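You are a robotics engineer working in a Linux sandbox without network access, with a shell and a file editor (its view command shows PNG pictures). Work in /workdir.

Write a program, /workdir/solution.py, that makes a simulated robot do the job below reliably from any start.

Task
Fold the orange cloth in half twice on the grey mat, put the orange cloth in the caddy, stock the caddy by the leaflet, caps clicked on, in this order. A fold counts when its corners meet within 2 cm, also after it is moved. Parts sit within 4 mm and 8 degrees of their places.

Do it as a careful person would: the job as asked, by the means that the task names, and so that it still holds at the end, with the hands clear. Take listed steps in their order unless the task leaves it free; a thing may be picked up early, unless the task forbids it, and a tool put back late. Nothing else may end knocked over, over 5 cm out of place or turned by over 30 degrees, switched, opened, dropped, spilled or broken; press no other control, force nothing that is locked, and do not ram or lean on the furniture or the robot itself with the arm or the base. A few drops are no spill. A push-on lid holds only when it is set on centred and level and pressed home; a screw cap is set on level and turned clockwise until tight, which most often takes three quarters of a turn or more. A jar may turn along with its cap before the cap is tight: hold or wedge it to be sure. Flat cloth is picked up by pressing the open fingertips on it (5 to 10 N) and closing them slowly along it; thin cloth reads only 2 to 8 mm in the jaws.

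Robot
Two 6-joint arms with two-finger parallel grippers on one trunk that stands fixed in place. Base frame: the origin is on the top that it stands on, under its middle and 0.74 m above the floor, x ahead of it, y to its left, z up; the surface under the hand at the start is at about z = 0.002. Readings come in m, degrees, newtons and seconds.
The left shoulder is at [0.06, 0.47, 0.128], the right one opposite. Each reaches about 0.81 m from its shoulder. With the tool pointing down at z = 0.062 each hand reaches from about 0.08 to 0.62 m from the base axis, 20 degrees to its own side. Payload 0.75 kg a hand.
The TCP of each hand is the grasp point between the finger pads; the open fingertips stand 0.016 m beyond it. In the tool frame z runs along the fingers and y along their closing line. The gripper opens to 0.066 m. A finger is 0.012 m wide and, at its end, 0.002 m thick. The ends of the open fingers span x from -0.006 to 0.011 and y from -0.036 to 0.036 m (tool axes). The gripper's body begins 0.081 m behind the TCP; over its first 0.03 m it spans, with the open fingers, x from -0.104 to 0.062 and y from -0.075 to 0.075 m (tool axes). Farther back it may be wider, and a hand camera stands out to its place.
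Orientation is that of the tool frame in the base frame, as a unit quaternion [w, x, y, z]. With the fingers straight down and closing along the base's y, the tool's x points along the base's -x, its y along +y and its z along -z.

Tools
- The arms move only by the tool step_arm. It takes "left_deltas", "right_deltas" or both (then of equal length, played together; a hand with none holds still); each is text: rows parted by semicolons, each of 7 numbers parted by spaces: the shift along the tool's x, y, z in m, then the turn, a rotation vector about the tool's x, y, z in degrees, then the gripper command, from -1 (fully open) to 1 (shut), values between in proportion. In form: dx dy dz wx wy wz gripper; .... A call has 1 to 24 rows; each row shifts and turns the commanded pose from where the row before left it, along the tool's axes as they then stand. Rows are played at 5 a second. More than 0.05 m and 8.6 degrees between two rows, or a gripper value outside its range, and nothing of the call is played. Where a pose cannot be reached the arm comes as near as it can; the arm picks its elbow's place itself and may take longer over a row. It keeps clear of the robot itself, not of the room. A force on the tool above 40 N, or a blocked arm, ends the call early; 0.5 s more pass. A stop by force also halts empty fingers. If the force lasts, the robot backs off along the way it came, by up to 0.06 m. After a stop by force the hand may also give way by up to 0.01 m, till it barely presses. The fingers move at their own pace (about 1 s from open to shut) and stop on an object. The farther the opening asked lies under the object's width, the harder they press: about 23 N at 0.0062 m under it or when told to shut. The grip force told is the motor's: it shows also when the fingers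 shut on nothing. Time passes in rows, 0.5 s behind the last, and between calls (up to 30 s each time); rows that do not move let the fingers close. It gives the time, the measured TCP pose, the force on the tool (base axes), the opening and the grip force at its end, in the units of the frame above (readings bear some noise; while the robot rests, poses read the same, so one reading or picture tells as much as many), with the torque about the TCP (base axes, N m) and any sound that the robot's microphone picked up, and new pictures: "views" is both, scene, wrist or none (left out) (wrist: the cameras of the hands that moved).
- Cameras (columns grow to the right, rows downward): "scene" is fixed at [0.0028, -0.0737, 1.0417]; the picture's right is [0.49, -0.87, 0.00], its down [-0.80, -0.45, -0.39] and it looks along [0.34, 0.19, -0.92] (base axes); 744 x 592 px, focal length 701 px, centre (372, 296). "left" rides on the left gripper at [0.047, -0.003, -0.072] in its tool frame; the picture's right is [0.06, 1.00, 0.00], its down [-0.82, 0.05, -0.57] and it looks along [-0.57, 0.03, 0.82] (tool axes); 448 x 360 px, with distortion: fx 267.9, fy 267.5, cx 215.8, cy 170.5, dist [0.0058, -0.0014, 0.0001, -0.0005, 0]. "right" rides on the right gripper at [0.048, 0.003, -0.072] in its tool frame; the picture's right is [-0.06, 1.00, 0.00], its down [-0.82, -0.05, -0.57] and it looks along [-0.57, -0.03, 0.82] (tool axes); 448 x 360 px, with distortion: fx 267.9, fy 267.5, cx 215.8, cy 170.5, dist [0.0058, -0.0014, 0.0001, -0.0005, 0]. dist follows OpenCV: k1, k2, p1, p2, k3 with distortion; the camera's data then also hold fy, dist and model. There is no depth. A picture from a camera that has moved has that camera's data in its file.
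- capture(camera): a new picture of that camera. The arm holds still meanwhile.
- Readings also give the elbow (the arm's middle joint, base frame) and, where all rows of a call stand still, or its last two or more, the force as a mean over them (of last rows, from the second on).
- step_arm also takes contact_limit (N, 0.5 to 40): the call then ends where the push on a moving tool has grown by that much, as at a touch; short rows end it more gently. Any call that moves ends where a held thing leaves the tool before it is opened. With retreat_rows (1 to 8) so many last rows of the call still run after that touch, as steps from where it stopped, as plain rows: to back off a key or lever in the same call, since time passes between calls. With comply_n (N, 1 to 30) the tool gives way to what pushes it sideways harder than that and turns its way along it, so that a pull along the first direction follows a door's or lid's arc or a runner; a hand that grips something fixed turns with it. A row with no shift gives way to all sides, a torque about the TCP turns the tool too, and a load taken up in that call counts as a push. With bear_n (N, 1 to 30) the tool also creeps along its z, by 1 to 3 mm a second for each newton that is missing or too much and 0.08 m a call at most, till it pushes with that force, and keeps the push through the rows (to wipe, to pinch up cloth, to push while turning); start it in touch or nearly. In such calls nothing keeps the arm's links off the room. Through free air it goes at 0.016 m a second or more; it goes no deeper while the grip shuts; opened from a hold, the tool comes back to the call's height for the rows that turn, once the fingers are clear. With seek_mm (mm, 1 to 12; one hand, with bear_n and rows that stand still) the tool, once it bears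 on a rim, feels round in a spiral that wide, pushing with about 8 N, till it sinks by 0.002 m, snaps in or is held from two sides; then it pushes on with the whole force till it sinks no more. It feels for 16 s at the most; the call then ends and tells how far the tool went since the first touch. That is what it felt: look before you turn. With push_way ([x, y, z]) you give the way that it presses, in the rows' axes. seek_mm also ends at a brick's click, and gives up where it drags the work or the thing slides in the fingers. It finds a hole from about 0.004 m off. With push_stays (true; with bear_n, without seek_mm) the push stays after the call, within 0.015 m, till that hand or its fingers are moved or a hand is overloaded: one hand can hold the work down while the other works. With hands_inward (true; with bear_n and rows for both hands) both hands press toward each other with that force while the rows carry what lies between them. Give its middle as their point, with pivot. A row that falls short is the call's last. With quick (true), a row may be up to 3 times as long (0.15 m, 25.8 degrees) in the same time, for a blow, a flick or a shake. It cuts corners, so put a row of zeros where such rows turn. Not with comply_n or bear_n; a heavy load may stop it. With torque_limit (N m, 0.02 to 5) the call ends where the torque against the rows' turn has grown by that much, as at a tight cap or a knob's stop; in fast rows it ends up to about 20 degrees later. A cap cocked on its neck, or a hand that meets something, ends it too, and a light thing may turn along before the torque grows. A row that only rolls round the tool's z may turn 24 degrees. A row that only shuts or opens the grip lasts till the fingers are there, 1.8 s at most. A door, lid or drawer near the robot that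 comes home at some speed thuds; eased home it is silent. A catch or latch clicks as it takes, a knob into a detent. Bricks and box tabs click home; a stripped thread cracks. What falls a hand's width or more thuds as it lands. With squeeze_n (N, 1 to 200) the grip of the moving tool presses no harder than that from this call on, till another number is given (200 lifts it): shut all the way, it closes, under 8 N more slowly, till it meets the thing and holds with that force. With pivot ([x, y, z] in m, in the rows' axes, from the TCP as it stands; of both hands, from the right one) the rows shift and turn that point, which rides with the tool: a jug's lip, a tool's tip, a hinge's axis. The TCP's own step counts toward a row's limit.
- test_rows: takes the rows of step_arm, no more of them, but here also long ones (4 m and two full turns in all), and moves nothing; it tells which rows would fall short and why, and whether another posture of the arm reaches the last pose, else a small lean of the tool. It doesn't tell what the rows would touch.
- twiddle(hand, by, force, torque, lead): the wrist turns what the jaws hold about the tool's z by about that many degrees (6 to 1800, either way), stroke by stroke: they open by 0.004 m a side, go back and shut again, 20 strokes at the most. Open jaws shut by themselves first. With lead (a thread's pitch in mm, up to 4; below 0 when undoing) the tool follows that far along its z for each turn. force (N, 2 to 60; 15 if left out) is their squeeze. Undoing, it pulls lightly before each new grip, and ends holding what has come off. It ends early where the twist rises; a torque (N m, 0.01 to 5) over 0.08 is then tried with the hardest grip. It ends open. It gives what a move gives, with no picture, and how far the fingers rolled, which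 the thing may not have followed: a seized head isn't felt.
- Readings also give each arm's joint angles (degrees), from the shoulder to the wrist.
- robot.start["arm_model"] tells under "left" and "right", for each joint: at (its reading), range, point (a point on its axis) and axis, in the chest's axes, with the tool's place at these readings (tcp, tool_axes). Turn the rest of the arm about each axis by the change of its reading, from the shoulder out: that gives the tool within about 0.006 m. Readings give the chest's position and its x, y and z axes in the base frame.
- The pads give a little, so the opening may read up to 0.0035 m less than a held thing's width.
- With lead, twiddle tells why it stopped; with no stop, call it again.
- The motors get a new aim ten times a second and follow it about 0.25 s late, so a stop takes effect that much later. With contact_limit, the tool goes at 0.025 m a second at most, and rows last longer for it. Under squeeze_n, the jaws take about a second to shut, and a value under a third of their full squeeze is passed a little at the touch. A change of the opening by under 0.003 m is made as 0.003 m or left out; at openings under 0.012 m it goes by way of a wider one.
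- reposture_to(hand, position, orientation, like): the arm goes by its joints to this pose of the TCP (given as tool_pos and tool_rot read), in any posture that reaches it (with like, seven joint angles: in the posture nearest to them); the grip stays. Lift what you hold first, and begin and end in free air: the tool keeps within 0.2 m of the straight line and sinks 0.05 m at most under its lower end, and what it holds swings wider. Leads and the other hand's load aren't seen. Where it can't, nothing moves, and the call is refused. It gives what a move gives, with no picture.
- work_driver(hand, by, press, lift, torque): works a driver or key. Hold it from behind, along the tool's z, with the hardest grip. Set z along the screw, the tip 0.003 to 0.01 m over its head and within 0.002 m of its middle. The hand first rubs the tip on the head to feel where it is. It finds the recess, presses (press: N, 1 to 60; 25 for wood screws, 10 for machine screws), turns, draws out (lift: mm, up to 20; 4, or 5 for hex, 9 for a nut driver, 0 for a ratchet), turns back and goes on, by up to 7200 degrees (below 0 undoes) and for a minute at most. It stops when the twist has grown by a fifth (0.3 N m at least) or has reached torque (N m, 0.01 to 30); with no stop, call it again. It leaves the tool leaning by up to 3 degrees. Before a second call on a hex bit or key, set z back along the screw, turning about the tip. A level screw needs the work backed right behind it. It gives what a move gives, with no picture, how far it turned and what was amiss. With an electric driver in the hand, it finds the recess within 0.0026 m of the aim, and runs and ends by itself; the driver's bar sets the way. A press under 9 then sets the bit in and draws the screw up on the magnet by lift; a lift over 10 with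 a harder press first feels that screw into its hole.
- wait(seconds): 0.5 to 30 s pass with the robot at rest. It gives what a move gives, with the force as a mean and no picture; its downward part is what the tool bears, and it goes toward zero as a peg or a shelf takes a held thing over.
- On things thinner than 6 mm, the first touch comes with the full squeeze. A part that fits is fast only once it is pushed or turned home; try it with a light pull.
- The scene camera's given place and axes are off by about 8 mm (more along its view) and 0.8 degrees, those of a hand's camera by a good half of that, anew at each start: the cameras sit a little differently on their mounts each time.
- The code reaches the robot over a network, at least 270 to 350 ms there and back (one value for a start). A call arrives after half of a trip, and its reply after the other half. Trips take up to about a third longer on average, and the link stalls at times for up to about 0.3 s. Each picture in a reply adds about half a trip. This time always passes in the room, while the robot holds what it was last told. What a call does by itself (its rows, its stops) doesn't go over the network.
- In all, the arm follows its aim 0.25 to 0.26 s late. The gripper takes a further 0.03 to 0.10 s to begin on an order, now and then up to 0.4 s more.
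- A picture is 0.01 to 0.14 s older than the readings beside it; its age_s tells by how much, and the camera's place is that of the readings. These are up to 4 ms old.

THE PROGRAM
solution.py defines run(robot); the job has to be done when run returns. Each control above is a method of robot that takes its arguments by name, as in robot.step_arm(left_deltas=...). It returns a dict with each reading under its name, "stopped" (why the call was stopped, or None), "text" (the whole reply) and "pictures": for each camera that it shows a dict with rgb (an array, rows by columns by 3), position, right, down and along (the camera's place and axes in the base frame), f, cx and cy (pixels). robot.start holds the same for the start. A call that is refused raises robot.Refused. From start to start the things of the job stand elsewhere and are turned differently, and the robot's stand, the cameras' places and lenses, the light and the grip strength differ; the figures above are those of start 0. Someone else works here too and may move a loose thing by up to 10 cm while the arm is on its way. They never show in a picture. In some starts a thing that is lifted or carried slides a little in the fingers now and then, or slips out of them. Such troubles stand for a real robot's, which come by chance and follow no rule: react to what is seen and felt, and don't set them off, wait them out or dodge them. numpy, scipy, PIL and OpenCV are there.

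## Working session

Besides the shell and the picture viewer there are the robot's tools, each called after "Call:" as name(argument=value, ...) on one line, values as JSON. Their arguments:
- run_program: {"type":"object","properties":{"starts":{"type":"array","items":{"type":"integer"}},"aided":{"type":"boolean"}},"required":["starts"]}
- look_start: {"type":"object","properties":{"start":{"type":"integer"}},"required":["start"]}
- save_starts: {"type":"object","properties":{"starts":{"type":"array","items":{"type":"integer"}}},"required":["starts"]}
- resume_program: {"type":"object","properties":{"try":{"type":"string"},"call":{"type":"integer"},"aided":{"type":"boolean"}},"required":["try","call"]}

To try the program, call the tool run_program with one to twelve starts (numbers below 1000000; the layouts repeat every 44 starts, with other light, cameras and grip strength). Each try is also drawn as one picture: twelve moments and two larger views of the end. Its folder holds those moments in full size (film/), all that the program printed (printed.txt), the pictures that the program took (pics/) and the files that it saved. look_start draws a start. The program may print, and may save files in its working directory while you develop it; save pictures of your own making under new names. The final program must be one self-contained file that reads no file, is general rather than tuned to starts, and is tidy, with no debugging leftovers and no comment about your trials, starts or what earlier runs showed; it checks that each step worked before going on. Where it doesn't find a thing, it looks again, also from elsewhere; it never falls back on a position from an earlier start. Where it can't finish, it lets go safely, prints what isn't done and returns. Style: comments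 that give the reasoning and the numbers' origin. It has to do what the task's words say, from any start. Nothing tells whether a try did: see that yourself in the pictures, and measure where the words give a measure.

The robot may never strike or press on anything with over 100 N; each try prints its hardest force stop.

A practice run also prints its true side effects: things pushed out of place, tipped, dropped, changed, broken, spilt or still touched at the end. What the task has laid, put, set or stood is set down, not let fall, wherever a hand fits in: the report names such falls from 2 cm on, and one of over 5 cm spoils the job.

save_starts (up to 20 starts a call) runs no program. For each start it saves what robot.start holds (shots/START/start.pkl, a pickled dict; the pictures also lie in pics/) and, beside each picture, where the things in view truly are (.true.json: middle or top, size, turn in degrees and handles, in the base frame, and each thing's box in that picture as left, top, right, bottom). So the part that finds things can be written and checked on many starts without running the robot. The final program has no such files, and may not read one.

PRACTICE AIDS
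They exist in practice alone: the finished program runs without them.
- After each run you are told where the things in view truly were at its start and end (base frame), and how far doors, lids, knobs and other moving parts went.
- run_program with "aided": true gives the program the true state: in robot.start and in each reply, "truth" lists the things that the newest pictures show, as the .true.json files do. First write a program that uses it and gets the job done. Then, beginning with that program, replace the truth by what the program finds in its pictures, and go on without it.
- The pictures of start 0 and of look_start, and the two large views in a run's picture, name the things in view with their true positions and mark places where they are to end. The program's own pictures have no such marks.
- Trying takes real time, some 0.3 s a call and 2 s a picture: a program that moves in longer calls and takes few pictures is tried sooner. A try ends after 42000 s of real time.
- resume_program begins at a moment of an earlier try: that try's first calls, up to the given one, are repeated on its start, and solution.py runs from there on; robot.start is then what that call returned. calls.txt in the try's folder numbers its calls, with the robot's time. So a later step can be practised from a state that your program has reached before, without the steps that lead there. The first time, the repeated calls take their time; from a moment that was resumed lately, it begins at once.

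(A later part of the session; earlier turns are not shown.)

Call:
run_program(starts=[0,1,14], aided=true)

```text
start 0: the program ran to its end; ended at 73 s after 23 calls; force stops 0; side effects: none; picture: runs/005_start0/film.png
truly, at the start (base frame, m): orange cloth middle [0.381, -0.173, 0.019], its own corners [[0.276, -0.209, 0.003], [0.348, -0.218, 0.003], [0.462, -0.253, 0.005], [0.412, -0.032, 0.004]], 42% lying open; grey mat top [0.375, -0.195, 0.002], turned -90.0 degrees; caddy top [0.446, 0.15, 0.004], turned -90.0 degrees; white spray bottle middle [0.246, 0.084, 0.048], turned -31.0 degrees; red air blower middle [0.496, 0.309, 0.059], turned -15.0 degrees; yellow swab tube middle [0.184, 0.092, 0.039], turned -4.0 degrees; green putty pot middle [0.306, 0.296, 0.022], turned 154.0 degrees; blue bottle cap middle [0.372, 0.416, 0.015], turned -125.0 degrees; black tube cap middle [0.277, 0.429, 0.009], turned 158.0 degrees; green pot lid middle [0.203, 0.375, 0.008], turned 68.0 degrees; teal cleaning caddy middle [0.415, 0.15, 0.017], turned -90.0 degrees; leaflet middle [0.644, 0.235, 0.133], turned -90.0 degrees
truly, at the end (base frame, m): orange cloth middle [0.381, -0.173, 0.019], its own corners [[0.276, -0.209, 0.003], [0.348, -0.218, 0.003], [0.462, -0.253, 0.005], [0.412, -0.032, 0.004]], 42% lying open; grey mat top [0.375, -0.195, 0.002], turned -90.0 degrees; caddy top [0.446, 0.15, 0.004], turned -90.0 degrees; white spray bottle middle [0.246, 0.084, 0.048], turned -31.0 degrees; red air blower middle [0.496, 0.309, 0.059], turned -15.0 degrees; yellow swab tube middle [0.184, 0.092, 0.039], turned -4.0 degrees; green putty pot middle [0.306, 0.296, 0.022], turned 154.0 degrees; blue bottle cap middle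 [0.372, 0.416, 0.015], turned -125.0 degrees; black tube cap middle [0.277, 0.429, 0.009], turned 158.0 degrees; green pot lid middle [0.203, 0.375, 0.008], turned 68.0 degrees; red data lead middle [0.233, -0.503, 0.002]; yellow data lead middle [0.33, -0.503, 0.002]; red data plug middle [0.257, -0.595, 0.004], turned 90.0 degrees; yellow data plug middle [0.306, -0.595, 0.004], turned 90.0 degrees; blue data lead middle [0.427, -0.503, 0.002]; yellow data plug middle [0.354, -0.595, 0.004], turned 90.0 degrees
Traceback (most recent call last):
  File "solution.py", line 812, in dev_run
    try: main(Rec(robot))
         ~~~~^^^^^^^^^^^^
  File "solution.py", line 827, in main
    dbg_save('survey',(w,arms.told,arms.jaws))
    ~~~~~~~~^^^^^^^^^^^^^^^^^^^^^^^^^^^^^^^^^^
  File "solution.py", line 810, in dbg_save
    pickle.dump(obj, open('state_%s_%d.pkl' % (name, len(LOG) - 1), 'wb'))
    ~~~~~~~~~~~^^^^^^^^^^^^^^^^^^^^^^^^^^^^^^^^^^^^^^^^^^^^^^^^^^^^^^^^^^^
_pickle.PicklingError: Can't pickle <class '<run_path>.World'>: import of module '<run_path>' failed

start 1: the program ran to its end; ended at 63 s after 19 calls; force stops 0; side effects: none; picture: runs/005_start1/film.png
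truly, at the start (base frame, m): orange cloth middle [0.406, -0.093, 0.021], its own corners [[0.305, -0.051, 0.013], [0.358, -0.102, 0.003], [0.484, -0.205, 0.005], [0.478, 0.008, 0.005]], 36% lying open; caddy top [0.422, 0.25, 0.005], turned 178.0 degrees; white spray bottle middle [0.216, 0.284, 0.048], turned -82.0 degrees; red air blower middle [0.239, 0.215, 0.059], turned -22.0 degrees; yellow swab tube middle [0.275, 0.441, 0.039], turned 132.0 degrees; green putty pot middle [0.213, 0.407, 0.022], turned -35.0 degrees; blue bottle cap middle [0.427, 0.448, 0.015], turned 16.0 degrees; black tube cap middle [0.36, 0.459, 0.009], turned 120.0 degrees; green pot lid middle [0.258, 0.507, 0.008], turned -57.0 degrees; blue data plug middle [0.403, -0.445, 0.004], turned 90.0 degrees; yellow data plug middle [0.354, -0.445, 0.004], turned 90.0 degrees; blue data plug middle [0.451, -0.445, 0.004], turned 90.0 degrees; yellow data plug middle [0.306, -0.445, 0.004], turned 90.0 degrees; blue data lead middle [0.427, -0.353, 0.002]; yellow data lead middle [0.33, -0.353, 0.002]; disk test rig middle [0.325, -0.66, 0.056], turned -90.0 degrees
truly, at the end (base frame, m): orange cloth middle [0.406, -0.093, 0.021], its own corners [[0.305, -0.051, 0.013], [0.358, -0.102, 0.003], [0.484, -0.205, 0.005], [0.478, 0.008, 0.005]], 36% lying open; grey mat top [0.375, -0.045, 0.002], turned -90.0 degrees; caddy top [0.422, 0.25, 0.005], turned 178.0 degrees; white spray bottle middle [0.216, 0.284, 0.048], turned -82.0 degrees; red air blower middle [0.239, 0.215, 0.059], turned -22.0 degrees; yellow swab tube middle [0.275, 0.441, 0.039], turned 132.0 degrees; green putty pot middle [0.213, 0.407, 0.022], turned -35.0 degrees; blue bottle cap middle [0.427, 0.448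, 0.015], turned 16.0 degrees; black tube cap middle [0.36, 0.459, 0.009], turned 120.0 degrees; green pot lid middle [0.258, 0.507, 0.008], turned -57.0 degrees; red data plug middle [0.257, -0.445, 0.004], turned 90.0 degrees; yellow data plug middle [0.306, -0.445, 0.004], turned 90.0 degrees; yellow data plug middle [0.354, -0.445, 0.004], turned 90.0 degrees; red data lead middle [0.233, -0.353, 0.002]; yellow data lead middle [0.33, -0.353, 0.002]; blue data plug middle [0.403, -0.445, 0.004], turned 90.0 degrees
Traceback (most recent call last):
  File "solution.py", line 812, in dev_run
    try: main(Rec(robot))
         ~~~~^^^^^^^^^^^^
  File "solution.py", line 827, in main
    dbg_save('survey',(w,arms.told,arms.jaws))
    ~~~~~~~~^^^^^^^^^^^^^^^^^^^^^^^^^^^^^^^^^^
  File "solution.py", line 810, in dbg_save
    pickle.dump(obj, open('state_%s_%d.pkl' % (name, len(LOG) - 1), 'wb'))
    ~~~~~~~~~~~^^^^^^^^^^^^^^^^^^^^^^^^^^^^^^^^^^^^^^^^^^^^^^^^^^^^^^^^^^^
_pickle.PicklingError: Can't pickle <class '<run_path>.World'>: import of module '<run_path>' failed

start 14: the program ran to its end; ended at 68 s after 21 calls; force stops 0; side effects: none; picture: runs/005_start14/film.png
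truly, at the start (base frame, m): orange cloth middle [0.43, -0.206, 0.019], its own corners [[0.321, -0.177, 0.003], [0.379, -0.245, 0.003], [0.508, -0.305, 0.003], [0.496, -0.087, 0.004]], 39% lying open; grey mat top [0.375, -0.145, 0.002], turned -90.0 degrees; caddy top [0.391, 0.095, 0.006], turned 175.0 degrees; white spray bottle middle [0.225, 0.374, 0.048], turned 158.0 degrees; red air blower middle [0.207, 0.256, 0.059], turned -168.0 degrees; yellow swab tube middle [0.145, 0.233, 0.039], turned -52.0 degrees; green putty pot middle [0.122, 0.07, 0.022], turned -161.0 degrees; blue bottle cap middle [0.506, 0.376, 0.015], turned -136.0 degrees; black tube cap middle [0.437, 0.395, 0.009], turned -132.0 degrees; green pot lid middle [0.277, 0.302, 0.008], turned -104.0 degrees; teal cleaning caddy middle [0.394, 0.126, 0.018], turned 175.0 degrees; leaflet middle [0.644, 0.285, 0.133], turned -90.0 degrees
truly, at the end (base frame, m): orange cloth middle [0.43, -0.206, 0.019], its own corners [[0.321, -0.177, 0.003], [0.379, -0.245, 0.003], [0.508, -0.305, 0.003], [0.496, -0.087, 0.004]], 39% lying open; grey mat top [0.375, -0.145, 0.002], turned -90.0 degrees; caddy top [0.391, 0.095, 0.006], turned 175.0 degrees; white spray bottle middle [0.225, 0.374, 0.048], turned 158.0 degrees; red air blower middle [0.207, 0.256, 0.059], turned -168.0 degrees; yellow swab tube middle [0.145, 0.233, 0.039], turned -52.0 degrees; green putty pot middle [0.122, 0.07, 0.022], turned -161.0 degrees; blue bottle cap middle [0.506, 0.376, 0.015], turned -136.0 degrees; black tube cap middle [0.437, 0.395, 0.009], turned -132.0 degrees; green pot lid middle [0.277, 0.302, 0.008], turned -104.0 degrees; red data lead middle [0.233, -0.453, 0.002]; yellow data lead middle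 [0.33, -0.453, 0.002]; red data plug middle [0.257, -0.545, 0.004], turned 90.0 degrees; yellow data plug middle [0.306, -0.545, 0.004], turned 90.0 degrees; red data plug middle [0.209, -0.545, 0.004], turned 90.0 degrees; yellow data plug middle [0.354, -0.545, 0.004], turned 90.0 degrees
Traceback (most recent call last):
  File "solution.py", line 812, in dev_run
    try: main(Rec(robot))
         ~~~~^^^^^^^^^^^^
  File "solution.py", line 827, in main
    dbg_save('survey',(w,arms.told,arms.jaws))
    ~~~~~~~~^^^^^^^^^^^^^^^^^^^^^^^^^^^^^^^^^^
  File "solution.py", line 810, in dbg_save
    pickle.dump(obj, open('state_%s_%d.pkl' % (name, len(LOG) - 1), 'wb'))
    ~~~~~~~~~~~^^^^^^^^^^^^^^^^^^^^^^^^^^^^^^^^^^^^^^^^^^^^^^^^^^^^^^^^^^^
_pickle.PicklingError: Can't pickle <class '<run_path>.World'>: import of module '<run_path>' failed
```

```bash
cd /workdir; ls; ls runs dev src; for d in runs/005_*; do echo == $d; cat $d/dbg.txt; done
```

```text
dev
pics
runs
shots
solution.py
src
start0
dev:
__pycache__
base.py
build.py
cal1.pkl
cal1.py
cal2.py
cal3.py
cal4.py
col.py
fing.py
hook.py
lib.py
logv.py
mont.py
t1.py
v
x1.py

runs:
002_start0
003_start0
003_start2
003_start3
003_start5
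004_start0
004_start3
005_start0
005_start1
005_start14

src:
a_kin.py
b_view.py
c_arm.py
== runs/005_start0
  1     1 l n1 [0.2781 0.2151 0.2745] e [-0.3 -0.1  0.  -0.1  0.1  0. ] F [-1.1, 0.3, -0.4] op 0.066 0.1  
  1     1 r n1 [ 0.2849 -0.0256  0.1963] e [-0.3 -0.4  0.3 -0.1  0.1 -0. ] F [-2.7, -7.0, -3.7] op 0.066 0.1  
  2     4 l n8 [0.3244 0.419  0.2561] e [-0.2 -0.8  1.3 -0.9 -0.7 -0.1] F [0.3, -0.6, 1.3] op 0.066 0.0  
  2     4 r n8 [ 0.2666 -0.159   0.2519] e [ 2.1  1.9 -2.9  0.1  0.2  0. ] F [5.0, 6.0, 1.8] op 0.066 0.0  
  3     6 l n7 [0.2919 0.2429 0.2542] e [-2.5  2.9 -0.6 -0.   0.1 -0.1] F [-2.8, 3.7, -3.4] op 0.066 0.0  
  3     6 r n7 [ 0.2459 -0.3018  0.2544] e [ 0.2  1.6 -0.4  0.7  0.1  0.2] F [2.0, 2.4, 1.1] op 0.066 0.0  
  4     9 l n8 [0.3257 0.2062 0.2554] e [-0.6  2.   0.6 -0.   0.2  0.4] F [-4.2, 3.1, -1.9] op 0.066 0.0  
  4     9 r n8 [ 0.3565 -0.3471  0.2535] e [-3.3 -1.7 -1.3  0.7  0.5 -0.5] F [-4.5, -2.1, -2.4] op 0.066 0.1  
  5    13 l n14 [0.2717 0.3229 0.2537] e [-0.2 -2.3 -1.1 -0.1  0.1  0.2] F [3.2, -2.1, 3.4] op 0.066 0.0  
  5    13 r n14 [ 0.1952 -0.2198  0.2549] e [ 0.7 -0.9  0.   0.3  0.2 -0.1] F [2.3, 3.9, 2.2] op 0.066 0.1  
  6    18 l n19 [0.3051 0.4217 0.2536] e [ 0.4 -1.  -1.2 -0.2  0.3  0.1] F [3.5, -1.3, 3.1] op 0.066 0.0  
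  6    18 r n19 [ 0.4004 -0.2653  0.2545] e [-3.  -1.2 -0.2  0.8  0.5 -0.4] F [-3.9, -3.0, -3.7] op 0.066 0.0  
  7    21 l n10 [0.4206 0.3654 0.2532] e [-2.1  0.7 -1.6 -0.5  0.2 -0.1] F [-5.5, 2.0, -4.1] op 0.066 0.0  
  7    21 r n10 [ 0.2997 -0.224   0.2521] e [ 2.5  0.8 -2.7  0.2  0.2 -0.2] F [4.4, 3.3, 2.4] op 0.066 0.0  
  8    27 r n9 [ 0.2297 -0.1633  0.1439] e [ 1.   0.7 -0.6  0.   0.  -0.2] F [1.5, 4.6, 0.8] op 0.066 0.0  
  9    30 r n8 [ 0.4266 -0.2373  0.1451] e [-3.3 -2.8  1.2  0.7  0.1 -0.5] F [-5.4, -2.5, -2.5] op 0.066 0.1  
 10    33 r n11 [ 0.1591 -0.0679  0.1456] e [ 0.1 -1.8  1.6  0.3 -0.1  0.1] F [-1.4, -6.0, -1.8] op 0.066 0.2  
 11    36 r n11 [ 0.1623 -0.2839  0.1453] e [-0.8  1.5  1.1  0.8 -0.6 -0. ] F [1.9, 3.0, 2.1] op 0.066 0.0  
 12    40 r n11 [ 0.3496 -0.1745  0.1449] e [-2.3 -0.7  0.9  0.8  0.1 -0.4] F [-4.0, -4.2, -2.6] op 0.066 0.0  
 13    44 r n20 [ 0.4077 -0.2674  0.145 ] e [-2.5 -1.1 -0.2  0.6  0.1 -0.1] F [-4.9, -2.9, -1.2] op 0.066 0.2  
 14    48 r n12 [ 0.389  -0.4582  0.1387] e [-1.3 -0.  -5.3  1.1  0.8 -0.3] F [4.8, -1.3, 0.8] op 0.066 0.0  
 15    50 r n6 [ 0.2764 -0.4419  0.2479] e [-1.3 -1.5 -6.1  1.4  0.6 -0.3] F [-0.1, 0.3, -3.4] op 0.066 0.0  
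 16    52 l n7 [0.4139 0.2047 0.1636] e [-2.4  3.1 -0.4  0.1  0.3  0.3] F [-5.0, 3.4, -1.2] op 0.066 0.1  
 17    55 l n10 [0.3129 0.211  0.1599] e [ 1.5 -2.  -5.3  0.4  0.5 -0.2] F [4.9, -4.7, -0.3] op 0.066 0.0  
 18    58 l n10 [0.2065 0.1795 0.1607] e [ 1.2 -0.6 -3.3  0.6  0.3  0.1] F [2.4, -5.0, 0.7] op 0.066 0.0  
 19    61 l n10 [0.239  0.0634 0.1635] e [-0.   2.  -0.5  0.4  0.   0.1] F [-2.4, 6.7, -2.3] op 0.066 0.0  
 20    66 l n18 [0.2988 0.1592 0.1595] e [-0.5 -1.2 -4.4  0.9  0.3 -0.2] F [3.8, -5.3, 1.3] op 0.066 0.1  
 21    68 l n9 [0.0677 0.2321 0.1652] e [-0.1 -0.8  0.2 -0.3 -0.5  0.2] F [-0.8, -4.1, 0.9] op 0.066 0.0  
 22    70 l n5 [0.1752 0.304  0.1662] e [ 0.3  1.2  0.6 -0.  -0.1  0. ] F [0.4, -1.5, 2.8] op 0.066 0.0  
 23    73 l n7 [0.295  0.3627 0.2514] e [-2.8  2.  -2.6 -0.5  0.1  0.1] F [-2.3, 1.8, -3.0] op 0.066 0.1  
left [ 0.52  0.73 -0.48  0.31  3.04  1.42  0.   -0.03 -0.01  0.23  0.21  0.01  0.83  1.18 -0.26 -0.11 -0.19  0.   -6.24 -4.11  5.8   0.1   0.41 -0.04 -0.62]
right [ 0.42  0.37 -0.39 -0.87  0.54  0.64  0.   -0.02  0.07 -0.25  0.06  0.02 -0.83 -1.11  1.06 -0.05  0.04  0.   -1.89 -1.31  1.76  0.1   0.35  0.16 -0.93]
mat [ 0.3733 -0.1948 -0.    ] 90.27897938754107 {'name': 'grey mat', 'top': [0.375, -0.195, 0.002], 'size': [0.416, 0.376], 'yaw': -90.0}
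caddy [0.4111 0.1523 0.0012] -89.61011354620904 {'name': 'teal cleaning caddy', 'centre': [0.415, 0.15, 0.017], 'size': [0.2, 0.25, 0.034], 'yaw': -90.0, 'tilt': 0, 'foot_top_z': [0.0, 0.034]}
left [-0.3  -0.35  0.3  -0.09  0.05 -0.01] [0] [18 35]
right [-0.26  0.01  0.2   0.03  0.02 -0.03] [106] [15  0]
left [-0.76 -0.56 -0.   -0.05  0.08  0.  ] [7] [72 61]
right [-0.23 -0.21 -0.11 -0.09  0.03 -0.06] [104] [27  0]
left [-0.11  0.06 -0.55 -0.01  0.    0.08] [52] [74 96]
right [ 0.08 -0.21  0.18 -0.19  0.06 -0.01] [136] [46 30]
left [ 0.34  0.8   0.36  0.13 -0.04  0.  ] [34] [53 96]
right [-0.56  0.25  0.55  0.04  0.01  0.02] [126] [0 0]
left [-0.    0.28 -0.16  0.06  0.01  0.02] [0] [12  0]
right [ 0.56 -0.15  0.36 -0.16 -0.09 -0.05] [97] [38 85]
left [0.66 0.19 0.07 0.03 0.04 0.13] [20] [64 96]
right [ 0.11 -0.21  0.01  0.01  0.07  0.1 ] [80] [70 90]
right [-0.22  0.04  0.02  0.01  0.05 -0.02] [55] [26  4]
right [ 0.27 -0.41  0.09  0.09 -0.02 -0.05] [51] [46  0]
right [-0.41  0.63 -0.1   0.12  0.04  0.08] [114] [15  0]
right [ 0.13 -0.37 -0.4  -0.03  0.01  0.06] [81] [77 94]
right [ 0.27 -0.23 -0.32 -0.06 -0.1  -0.  ] [39] [29 37]
right [ 0.08  0.48 -0.23  0.06 -0.02 -0.  ] [45] [0 0]
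right [ 0.16  0.32 -0.17  0.08 -0.01 -0.07] [86] [56  0]
left [ 0.51 -0.62 -0.03  0.03 -0.08  0.02] [47] [40 96]
left [ 0.55  0.63  0.16 -0.01 -0.1   0.07] [47] [60 94]
left [ 0.41 -0.06 -0.4   0.06  0.03 -0.06] [46] [67 96]
left [-0.02 -0.79  1.13 -0.17 -0.03 -0.05] [7] [36 92]
left [ 0.69 -0.03 -0.37  0.08  0.1  -0.06] [130] [24 62]
left [-0.57  0.6  -0.57  0.11 -0.05 -0.03] [61] [50 87]
left [-1.37 -0.05  0.05 -0.16 -0.02 -0.12] [45] [69 96]
Traceback (most recent call last):
  File "solution.py", line 812, in dev_run
    try: main(Rec(robot))
         ~~~~^^^^^^^^^^^^
  File "solution.py", line 827, in main
    dbg_save('survey',(w,arms.told,arms.jaws))
    ~~~~~~~~^^^^^^^^^^^^^^^^^^^^^^^^^^^^^^^^^^
  File "solution.py", line 810, in dbg_save
    pickle.dump(obj, open('state_%s_%d.pkl' % (name, len(LOG) - 1), 'wb'))
    ~~~~~~~~~~~^^^^^^^^^^^^^^^^^^^^^^^^^^^^^^^^^^^^^^^^^^^^^^^^^^^^^^^^^^^
_pickle.PicklingError: Can't pickle <class '<run_path>.World'>: import of module '<run_path>' failed

== runs/005_start1
  1     1 l n1 [0.312  0.476  0.2711] e [ 0.  0.  0.  0. -0.  0.] F [-0.1, 0.6, 0.0] op 0.066 0.0  
  1     1 r n1 [ 0.3933 -0.4696  0.1871] e [ 0.  -0.1  0.  -0.1 -0.   0. ] F [1.5, -1.1, 1.1] op 0.066 0.1  
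  2     4 l n11 [0.3236 0.4217 0.2545] e [-0.9  1.7 -0.3  0.  -0.2  0.1] F [-3.5, 1.4, -3.0] op 0.066 0.0  
  2     4 r n11 [ 0.2642 -0.1619  0.2518] e [-0.5 -0.7 -3.  -0.8 -0.8  0.1] F [-3.9, -4.6, -4.0] op 0.066 0.0  
  3     7 l n7 [0.2937 0.2419 0.2527] e [-0.7  1.6 -2.1  1.  -0.1 -0.1] F [-3.8, 2.9, -2.5] op 0.066 0.0  
  3     7 r n7 [ 0.2461 -0.2994  0.2524] e [ 0.3  4.3 -2.4 -0.6 -0.2 -0.1] F [4.2, 3.9, 3.1] op 0.066 0.0  
  4     9 l n8 [0.3257 0.2052 0.2528] e [-0.7  0.7 -2.1  0.8  0.   0.2] F [-3.5, 3.0, -2.7] op 0.066 0.1  
  4     9 r n8 [ 0.3563 -0.3456  0.2539] e [-3.6  0.1 -1.  -0.4  0.2 -0.2] F [-3.9, -2.3, -2.4] op 0.066 0.0  
  5    13 l n14 [0.2726 0.3234 0.2533] e [ 0.7 -2.  -1.6  0.7  0.   0. ] F [2.6, -2.8, 2.8] op 0.066 0.1  
  5    13 r n14 [ 0.1966 -0.2185  0.2513] e [ 2.   0.9 -3.5 -1.2 -0.3  0.2] F [2.2, 3.4, 2.1] op 0.066 0.0  
  6    18 l n19 [0.3062 0.4222 0.2551] e [ 1.4 -0.7  0.3  0.3  0.2  0.1] F [3.6, -1.3, 2.6] op 0.066 0.0  
  6    18 r n19 [ 0.4007 -0.2647  0.2538] e [-2.9 -0.2 -1.1 -0.7  0.  -0.3] F [-5.1, -3.8, -3.0] op 0.066 0.0  
  7    22 l n10 [0.4219 0.3663 0.2533] e [-0.9  1.4 -1.5  0.2  0.1 -0.2] F [-5.8, 2.5, -4.1] op 0.066 0.0  
  7    22 r n10 [ 0.2996 -0.2223  0.2494] e [ 2.3  2.8 -5.5 -1.  -0.3 -0. ] F [3.2, 4.3, 1.5] op 0.066 0.1  
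  8    28 r n8 [ 0.2337 -0.0572  0.1447] e [ 0.7 -0.4  0.1 -0.5 -0.7  0.1] F [0.6, 0.6, 3.5] op 0.066 0.1  
  9    31 r n8 [ 0.4451 -0.0932  0.1398] e [ 1.4 -3.7 -4.  -1.  -0.3 -0.2] F [-6.6, -7.1, -2.8] op 0.066 0.1  
 10    34 r n9 [ 0.1822 -0.1465  0.1383] e [ 1.9 -0.6 -5.8 -1.5 -0.4  0. ] F [2.0, 4.8, 0.9] op 0.066 0.1  
 11    37 r n11 [ 0.393  -0.1322  0.1431] e [ 0.4 -1.6 -2.  -0.6 -0.4  0.1] F [-7.2, -6.4, -2.8] op 0.066 0.1  
 12    40 r n12 [ 0.4283 -0.3209  0.1385] e [ 0.7 -0.5 -5.4 -0.8  0.5 -0.1] F [6.2, 1.9, 0.4] op 0.066 0.0  
 13    43 r n8 [ 0.2787 -0.44    0.252 ] e [ 0.9  0.8 -2.  -0.   0.1  0.2] F [1.1, -0.4, -0.9] op 0.066 0.0  
 14    46 l n10 [0.3857 0.4203 0.1691] e [ 1.9 -1.2  4.  -0.1 -0.5 -0.4] F [0.2, -1.3, 0.6] op 0.066 0.0  
 15    48 l n10 [0.3195 0.3315 0.1621] e [ 1.7 -0.5 -1.9  0.6  0.5 -0.4] F [3.2, -2.5, 1.1] op 0.066 0.2  
 16    52 l n10 [0.4147 0.2581 0.163 ] e [-0.9  1.6 -1.   0.4 -0.1 -0.3] F [-4.2, 3.0, -2.7] op 0.066 0.0  
 17    57 l n22 [0.2592 0.3104 0.1633] e [ 1.8 -0.  -0.6  0.6 -0.1 -0.3] F [3.9, -3.2, 1.6] op 0.066 0.1  
 18    60 l n9 [0.0232 0.3541 0.1614] e [ 4.5  1.  -3.7  0.4 -1.4 -0.3] F [2.4, -0.7, -2.0] op 0.066 0.1  
 19    63 l n9 [0.2944 0.362  0.2514] e [-3.5  1.1 -2.6  0.3 -0.1 -0.3] F [-3.1, 1.6, -3.2] op 0.066 0.0  
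left [ 0.08  0.42  0.22 -1.28 -1.12 -1.86  0.   -0.01 -0.07  0.1  -0.04 -0.03  0.18  1.5   1.2  -0.12 -0.1   0.    9.26 -4.08 -5.93 -0.46 -0.28 -0.03 -1.38]
right [ 0.73 -0.13  0.02 -3.39  0.39  0.65  0.   -0.   -0.    0.11  0.19  0.01 -0.93 -1.32  0.43 -0.01  0.1   0.   -2.65 -0.97  2.72  0.32 -0.71 -0.43 -0.72]
mat [ 0.3766 -0.0492 -0.    ] 89.68332776722436 {'name': 'grey mat', 'top': [0.375, -0.045, 0.002], 'size': [0.416, 0.376], 'yaw': -90.0}
caddy [0.4264 0.2783 0.0023] 177.57075662163376 {'name': 'teal cleaning caddy', 'centre': [0.423, 0.281, 0.018], 'size': [0.2, 0.25, 0.034], 'yaw': 178.0, 'tilt': 0, 'foot_top_z': [0.0, 0.036]}
left [-0.45 -0.43 -0.16  0.01  0.08 -0.02] [5] [53 96]
right [-0.38  0.12 -0.   -0.02  0.05  0.  ] [83] [0 0]
left [ 0.31 -0.19 -0.57 -0.09  0.01  0.12] [22] [69 55]
right [-0.41 -0.55  0.13  0.    0.1  -0.05] [96] [13  0]
left [0.   0.5  0.81 0.03 0.   0.03] [96] [39 76]
right [-0.02 -0.76  0.15 -0.03  0.01  0.  ] [88] [0 0]
left [-0.04  0.7   0.35  0.02 -0.01 -0.12] [82] [45 33]
right [-0.24  0.32  0.05  0.04  0.01 -0.03] [87] [0 0]
left [ 0.45 -0.05  0.07  0.07 -0.01 -0.07] [7] [30 58]
right [ 0.36 -0.3   0.22 -0.12 -0.04 -0.03] [116] [14  0]
left [ 0.1   0.17 -0.85  0.01  0.03 -0.01] [52] [77 88]
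right [ 0.07 -0.   -0.02  0.05  0.    0.01] [86] [43  0]
right [-0.06 -0.26 -0.32  0.08  0.02 -0.04] [31] [37  0]
right [ 0.11  0.69  0.12 -0.01  0.   -0.08] [35] [59 50]
right [ 0.17 -0.16  0.06 -0.08 -0.02  0.15] [49] [91 45]
right [ 0.18  0.99 -0.39  0.13 -0.03  0.01] [44] [0 0]
right [ 0.19 -0.16  0.03 -0.07 -0.01  0.  ] [81] [88 40]
left [ 0.06 -0.18  0.13  0.1   0.03  0.17] [11] [52 96]
left [ 0.01 -0.55  0.6  -0.03 -0.07  0.01] [0] [51 96]
left [ 0.2  -0.28 -0.13 -0.04 -0.04 -0.04] [0] [47 83]
left [-0.21  0.23  0.48 -0.03  0.03 -0.01] [58] [34  4]
left [-0.42  0.19 -0.64  0.   -0.04 -0.03] [39] [33  0]
Traceback (most recent call last):
  File "solution.py", line 812, in dev_run
    try: main(Rec(robot))
         ~~~~^^^^^^^^^^^^
  File "solution.py", line 827, in main
    dbg_save('survey',(w,arms.told,arms.jaws))
    ~~~~~~~~^^^^^^^^^^^^^^^^^^^^^^^^^^^^^^^^^^
  File "solution.py", line 810, in dbg_save
    pickle.dump(obj, open('state_%s_%d.pkl' % (name, len(LOG) - 1), 'wb'))
    ~~~~~~~~~~~^^^^^^^^^^^^^^^^^^^^^^^^^^^^^^^^^^^^^^^^^^^^^^^^^^^^^^^^^^^
_pickle.PicklingError: Can't pickle <class '<run_path>.World'>: import of module '<run_path>' failed

== runs/005_start14
  1     1 l n1 [0.3158 0.271  0.2492] e [-0.2  0.3 -0.   0.1  0.1 -0. ] F [-1.7, 2.3, -0.5] op 0.0659 0.0  
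  1     1 r n1 [ 0.2848 -0.029   0.1968] e [ 0.1  0.1  0.   0.  -0.   0. ] F [1.4, 1.6, 1.4] op 0.0659 0.1  
  2     3 l n6 [0.3245 0.4186 0.2535] e [-0.  -1.3 -1.3 -0.3 -0.2  0.1] F [0.6, -0.5, 0.6] op 0.0659 0.1  
  2     3 r n6 [ 0.2666 -0.1586  0.2514] e [ 2.1  2.4 -3.4 -0.1  0.1 -0.3] F [4.4, 6.5, 3.2] op 0.0659 0.0  
  3     6 l n7 [0.2932 0.2427 0.2548] e [-1.2  2.6  0.   0.2 -0.1 -0. ] F [-4.0, 2.5, -2.7] op 0.0659 0.1  
  3     6 r n7 [ 0.2461 -0.3015  0.2547] e [ 0.4  1.9 -0.1  0.7 -0.  -0.2] F [4.7, 3.4, 2.5] op 0.0659 0.1  
  4     8 l n8 [0.3266 0.2054 0.2552] e [0.2 1.1 0.4 0.1 0.1 0.4] F [-4.0, 4.3, -4.3] op 0.0659 0.0  
  4     8 r n8 [ 0.3558 -0.3465  0.2537] e [-4.1 -1.1 -1.1  0.6  0.5 -0.1] F [-3.8, -1.9, -2.7] op 0.0659 0.1  
  5    13 l n14 [0.2722 0.3225 0.2538] e [ 0.4 -2.8 -1.   0.2  0.5  0.2] F [2.9, -3.8, 3.4] op 0.0659 0.1  
  5    13 r n14 [ 0.1968 -0.2191  0.254 ] e [ 2.3 -0.1 -0.8  0.1 -0.  -0.2] F [3.2, 4.0, 3.1] op 0.0659 0.0  
  6    18 l n19 [0.3051 0.4225 0.2547] e [ 0.3 -0.2 -0.1 -0.2  0.2 -0.1] F [1.9, -0.6, -0.4] op 0.0659 0.1  
  6    18 r n19 [ 0.3998 -0.2655  0.2551] e [-3.6 -1.4  0.3  0.6  0.6 -0.5] F [-5.1, -3.3, -2.9] op 0.0659 0.0  
  7    21 l n10 [0.4217 0.3657 0.2546] e [-1.   0.9 -0.2 -0.2  0.3 -0.1] F [-4.9, 1.3, -3.7] op 0.0659 0.1  
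  7    21 r n10 [ 0.2989 -0.2241  0.2525] e [ 1.8  0.7 -2.3  0.   0.2 -0.2] F [4.6, 6.0, 2.8] op 0.0659 0.1  
  8    28 r n9 [ 0.2555 -0.1362  0.1443] e [ 1.1  0.2 -0.2  0.2  0.3 -0.4] F [1.3, 2.0, 0.3] op 0.0659 0.1  
  9    30 r n6 [ 0.1855 -0.0374  0.1451] e [ 1.1 -2.9  1.1  0.1 -0.5 -0.1] F [-2.2, -7.4, -3.3] op 0.0659 0.0  
 10    33 r n11 [ 0.1845 -0.2528  0.1449] e [-0.5  1.   0.7  0.4 -0.1 -0.1] F [1.3, 3.0, 3.3] op 0.0659 0.0  
 11    36 r n11 [ 0.3726 -0.1463  0.1445] e [-3.  -1.2  0.5  0.4  0.1 -0.3] F [-4.7, -4.6, -2.8] op 0.0659 0.0  
 12    41 r n20 [ 0.432  -0.2395  0.1455] e [-2.5 -0.8  0.3  0.4  0.2  0.3] F [-6.8, -4.1, -2.4] op 0.0659 0.1  
 13    45 r n12 [ 0.4209 -0.4312  0.1382] e [-0.5 -0.2 -5.8  0.9  1.  -0.3] F [6.6, -0.6, 0.4] op 0.0659 0.0  
 14    47 r n7 [ 0.2759 -0.4415  0.2474] e [-1.8 -1.  -6.6  1.1  0.5  0. ] F [-1.2, -1.4, -3.0] op 0.0659 0.2  
 15    50 l n8 [0.3862 0.2768 0.1685] e [ 0.4  0.9  3.4 -0.2 -0.6 -0.1] F [-0.2, -0.2, 1.9] op 0.0659 0.1  
 16    53 l n10 [0.2932 0.2161 0.1599] e [ 1.5 -0.5 -4.1  0.7  0.3 -0.3] F [3.5, -5.0, 1.5] op 0.0659 0.2  
 17    56 l n10 [0.3558 0.1118 0.164 ] e [ 0.5  1.2 -0.   0.3 -0.2 -0.3] F [-4.6, 5.7, -2.3] op 0.0659 0.0  
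 18    61 l n19 [0.3112 0.1872 0.1591] e [ 0.3 -1.2 -4.8  0.8  0.5  0. ] F [3.5, -4.9, 1.4] op 0.0659 0.0  
 19    64 l n9 [0.0759 0.2473 0.1664] e [ 0.6  1.1  1.4 -0.3 -0.3  0.2] F [-0.2, -0.8, 0.8] op 0.0659 0.0  
 20    66 l n5 [0.179  0.3176 0.166 ] e [ 0.9  0.8  0.4  0.  -0.2 -0. ] F [0.1, -1.2, 2.7] op 0.0659 0.1  
 21    68 l n6 [0.2955 0.3611 0.2528] e [-2.4  0.4 -1.2 -0.4 -0.2 -0.5] F [-2.0, 2.5, -3.1] op 0.0659 0.0  
left [ 1.42  1.05 -1.07 -4.29 -1.34  3.39  0.   -0.06 -0.05 -0.33  0.56  0.   -0.55 12.66  3.52 -0.5   1.03  0.   -2.93  0.58 -2.72  0.19  0.09 -0.15 -0.35]
right [ -2.03  -0.19  -0.48   3.47   2.23  -0.85   0.    -0.    -0.09  -0.02   0.05   0.02   1.41 -12.55  -1.21   0.29   0.37  -0.    -2.71  -0.17   7.08   0.32  -0.32   0.33  -0.93]
mat [ 0.3785 -0.1585 -0.    ] 89.22751125501712 {'name': 'grey mat', 'top': [0.375, -0.145, 0.002], 'size': [0.416, 0.376], 'yaw': -90.0}
caddy [0.401  0.1125 0.0028] 174.6592003030158 {'name': 'teal cleaning caddy', 'centre': [0.394, 0.126, 0.018], 'size': [0.2, 0.25, 0.034], 'yaw': 175.0, 'tilt': 1, 'foot_top_z': [0.0, 0.037]}
left [-0.02  0.28 -0.19  0.07  0.   -0.  ] [0] [12  4]
right [ 0.05  0.36  0.46  0.05  0.04 -0.03] [113] [22  0]
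left [-0.71  0.31 -0.1   0.08  0.11 -0.01] [6] [42 11]
right [-0.03 -0.73 -0.22 -0.05 -0.05  0.01] [80] [46 25]
left [ 0.05  0.84  0.16 -0.06  0.02 -0.16] [43] [36  8]
right [-0.15 -0.48  0.11 -0.16  0.08 -0.11] [115] [66  0]
left [ 0.72 -0.28  0.96 -0.13 -0.14  0.05] [54] [28  7]
right [-0.58 -0.09  0.22 -0.01  0.03  0.02] [116] [0 0]
left [-0.05  0.71 -0.52  0.18  0.04  0.04] [0] [0 4]
right [ 0.33 -0.28  0.19 -0.09 -0.08  0.01] [87] [36 13]
left [ 0.61  0.15  0.04 -0.06 -0.05  0.03] [33] [15 10]
right [ 0.12 -0.48 -0.04  0.09  0.02 -0.04] [67] [82 49]
right [ 0.15  0.11 -0.21  0.01  0.03  0.01] [25] [33  0]
right [-0.62  0.59 -0.21 -0.02  0.09  0.06] [86] [35  0]
right [ 0.4  -0.43  0.08  0.03  0.07  0.03] [56] [82 46]
right [-0.04  0.27 -0.01 -0.   -0.08  0.09] [30] [36  7]
right [ 0.19  0.65 -0.2   0.07 -0.03  0.02] [42] [0 0]
right [ 0.19 -0.38 -0.27  0.05 -0.01 -0.07] [78] [49 24]
left [ 0.8   0.74 -0.06  0.12 -0.1  -0.02] [15] [22  8]
left [ 0.09  0.24  0.08  0.07 -0.01  0.08] [5] [44 10]
left [-0.37 -0.61  0.25 -0.03 -0.01 -0.02] [0] [24  8]
left [ 0.09  0.96 -0.1  -0.14  0.22  0.02] [49] [20  3]
left [-0.33 -0.78 -0.07  0.02  0.09 -0.18] [41] [41  0]
left [-0.89 -1.66 -0.19 -0.08  0.22 -0.21] [35] [53  7]
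Traceback (most recent call last):
  File "solution.py", line 812, in dev_run
    try: main(Rec(robot))
         ~~~~^^^^^^^^^^^^
  File "solution.py", line 827, in main
    dbg_save('survey',(w,arms.told,arms.jaws))
    ~~~~~~~~^^^^^^^^^^^^^^^^^^^^^^^^^^^^^^^^^^
  File "solution.py", line 810, in dbg_save
    pickle.dump(obj, open('state_%s_%d.pkl' % (name, len(LOG) - 1), 'wb'))
    ~~~~~~~~~~~^^^^^^^^^^^^^^^^^^^^^^^^^^^^^^^^^^^^^^^^^^^^^^^^^^^^^^^^^^^
_pickle.PicklingError: Can't pickle <class '<run_path>.World'>: import of module '<run_path>' failed
```

```bash
cd /workdir; cat src/a_kin.py
```

```text
"""Fold a cloth twice, lay it in the caddy and stock the caddy as its leaflet shows.

Lengths are in m and angles in degrees. Poses are (position, rotation matrix) in the base frame.
"""
import itertools

import cv2
import numpy as np
from scipy import ndimage
from scipy.optimize import least_squares
from scipy.spatial.transform import Rotation


class Trouble(Exception):
    """A step that cannot be finished."""


# ---------------------------------------------------------------------------------------------
# Geometry and kinematics
# ---------------------------------------------------------------------------------------------

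UP = np.array([0.0, 0.0, 1.0])
FINGERS_DOWN = np.diag([-1.0, 1.0, -1.0])

# The chain of robot.start["arm_model"] with all joints at zero: a turning base, shoulder, elbow
# and a wrist whose three axes meet in one point.
SHOULDER = {"left": np.array([0.06, 0.47, 0.128]), "right": np.array([0.06, -0.47, 0.128])}
UPPER_ARM = np.array([0.0595, 0.0, 0.3])
FOREARM = 0.3
WRIST_TO_TCP = 0.2
JOINT_RANGE = np.array([[-175, 175], [-104, 70], [2, 178], [-175, 175], [-105, 126], [-175, 175]])

# The gripper. The middle of the fingertips' end lies 0.016 beyond the TCP and, as they span x
# from -0.006 to 0.011, a little to the camera's side.
FULL_OPENING = 0.066
TIP = np.array([0.0023, 0.0, 0.016])
CAMERA_AT = np.array([0.047, 0.0, -0.072])
CAMERA_LOOKS = np.array([-0.573, 0.0, 0.819])


def rot_y(angle):
    c, s = np.cos(np.radians(angle)), np.sin(np.radians(angle))
    return np.array([[c, 0, s], [0, 1, 0], [-s, 0, c]])


def rot_z(angle):
    c, s = np.cos(np.radians(angle)), np.sin(np.radians(angle))
    return np.array([[c, -s, 0], [s, c, 0], [0, 0, 1]])


def rot(vector):
    """The matrix of a rotation vector."""
    return cv2.Rodrigues(np.radians(np.asarray(vector, float)))[0]


def rotvec(matrix):
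    return Rotation.from_matrix(matrix).as_rotvec(degrees=True)


def norm(v):
    return np.linalg.norm(v, axis=-1)


def unit(v):
    return v / (norm(v)[..., None] + 1e-12)


def heading(v):
    return np.degrees(np.arctan2(v[1], v[0]))


def toward(angle):
    """The level unit vector with this heading."""
    return rot_z(angle)[:, 0]


def wrap(angle, period=360):
    return (angle + period / 2) % period - period / 2


def at_height(p, z):
    return np.array([p[0], p[1], z])


def tool_rot(yaw, lean=0.0):
    """Fingers down with the camera looking along yaw; lean swings the tips forward along yaw.

    The closing line stays level, so that both fingertips meet a flat top together.
    """
    return rot_z(yaw) @ rot_y(-lean) @ FINGERS_DOWN


def forward(side, q):
    """TCP position and rotation at joint angles q, with each joint's point and axis."""
    base = rot_z(q[0])
    upper = base @ rot_y(q[1])
    fore = upper @ rot_y(q[2])
    rolled = fore @ rot_z(q[3])
    bent = rolled @ rot_y(q[4])
    tool = bent @ rot_z(q[5])
    elbow = SHOULDER[side] + upper @ UPPER_ARM
    wrist = elbow + fore[:, 2] * FOREARM
    points = np.array([SHOULDER[side], SHOULDER[side], elbow, wrist, wrist, wrist])
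    axes = np.array([UP, base[:, 1], upper[:, 1], fore[:, 2], rolled[:, 1], bent[:, 2]])
    return wrist + tool[:, 2] * WRIST_TO_TCP, tool, points, axes


def inverse(side, p, R):
    """Joint angles for a TCP pose, elbow up and wrist bent down. Out of reach: arm straight."""
    wrist = p - R[:, 2] * WRIST_TO_TCP - SHOULDER[side]
    upper = norm(UPPER_ARM)
    offset = np.degrees(np.arctan2(UPPER_ARM[0], UPPER_ARM[2]))
    cos_bend = (wrist @ wrist - upper ** 2 - FOREARM ** 2) / (2 * upper * FOREARM)
    bend = np.arccos(np.clip(cos_bend, -1, 1))
    slant = np.arctan2(norm(wrist[:2]), wrist[2])
    slant -= np.arctan2(FOREARM * np.sin(bend), upper + FOREARM * np.cos(bend))
    q = [heading(wrist), np.degrees(slant) - offset, np.degrees(bend) + offset]
    M = (rot_z(q[0]) @ rot_y(q[1] + q[2])).T @ R
    return np.array(q + [heading(M[:, 2]), np.degrees(np.arccos(np.clip(M[2, 2], -1, 1))),
                         heading([-M[2, 0], M[2, 1]])])


def reachable(side, p, R, margin=6):
    """The margin covers the joints' zero errors. A nearly straight elbow or wrist is shunned,
    since there small steps of the tool ask for large turns of the joints."""
    q = inverse(side, p, R)
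    inside = np.all(q > JOINT_RANGE[:, 0] + margin) and np.all(q < JOINT_RANGE[:, 1] - margin)
    return bool(inside and q[2] > 28 + margin and q[4] > 15 and abs(q[3]) < 100)


def jacobian(side, q):
    """TCP shift (m) and turn (rad) for one radian of each joint."""
    p, _, points, axes = forward(side, q)
    return np.hstack([np.cross(axes, p - points), axes]).T


def gravity_torque(side, q):
    """The joints' load from rough link masses; only its run with the posture matters."""
    _, R, points, axes = forward(side, q)
    elbow, wrist = points[2], points[3]
    links = [(2, 0.8, (SHOULDER[side] + elbow) / 2), (3, 0.6, (elbow + wrist) / 2),
             (5, 0.5, wrist + R[:, 2] * 0.07), (6, 0.1, wrist + R @ [-0.06, 0, 0.1])]
    torque = np.zeros(6)
    for joints, mass, centre in links:
        arm = centre - points[:joints]
        torque[:joints] += 9.81 * mass * (arm[:, 0] * axes[:joints, 1] - arm[:, 1] * axes[:joints, 0])
    return torque


def between(side, start, end, fractions):
    """Poses on the straight way. The tool rolls the way round that its last joint allows."""
    (p0, R0), (p1, R1) = start, end
    swing, roll = swing_and_roll(side, start, end)
    return [(p0 + (p1 - p0) * t, rot(swing * t) @ R0 @ rot_z(roll * t)) for t in fractions]


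def swing_and_roll(side, start, end):
    R0, R1 = start[1], end[1]
    axis = np.cross(R0[:, 2], R1[:, 2])
    swing = unit(axis) * np.degrees(np.arctan2(norm(axis), R0[:, 2] @ R1[:, 2]))
    roll = heading(((rot(swing) @ R0).T @ R1)[:, 0])
    by_joint = inverse(side, *end)[5] - inverse(side, *start)[5]
    return swing, roll + 360 * np.round((by_joint - roll) / 360)


def looking_at(target, yaw, lean, height):
    """The TCP pose at this height whose camera has the target in the middle of its picture."""
    R = tool_rot(yaw, lean)
    ray, offset = R @ CAMERA_LOOKS, R @ CAMERA_AT
    return target - ray * (height + offset[2] - target[2]) / -ray[2] - offset, R
```

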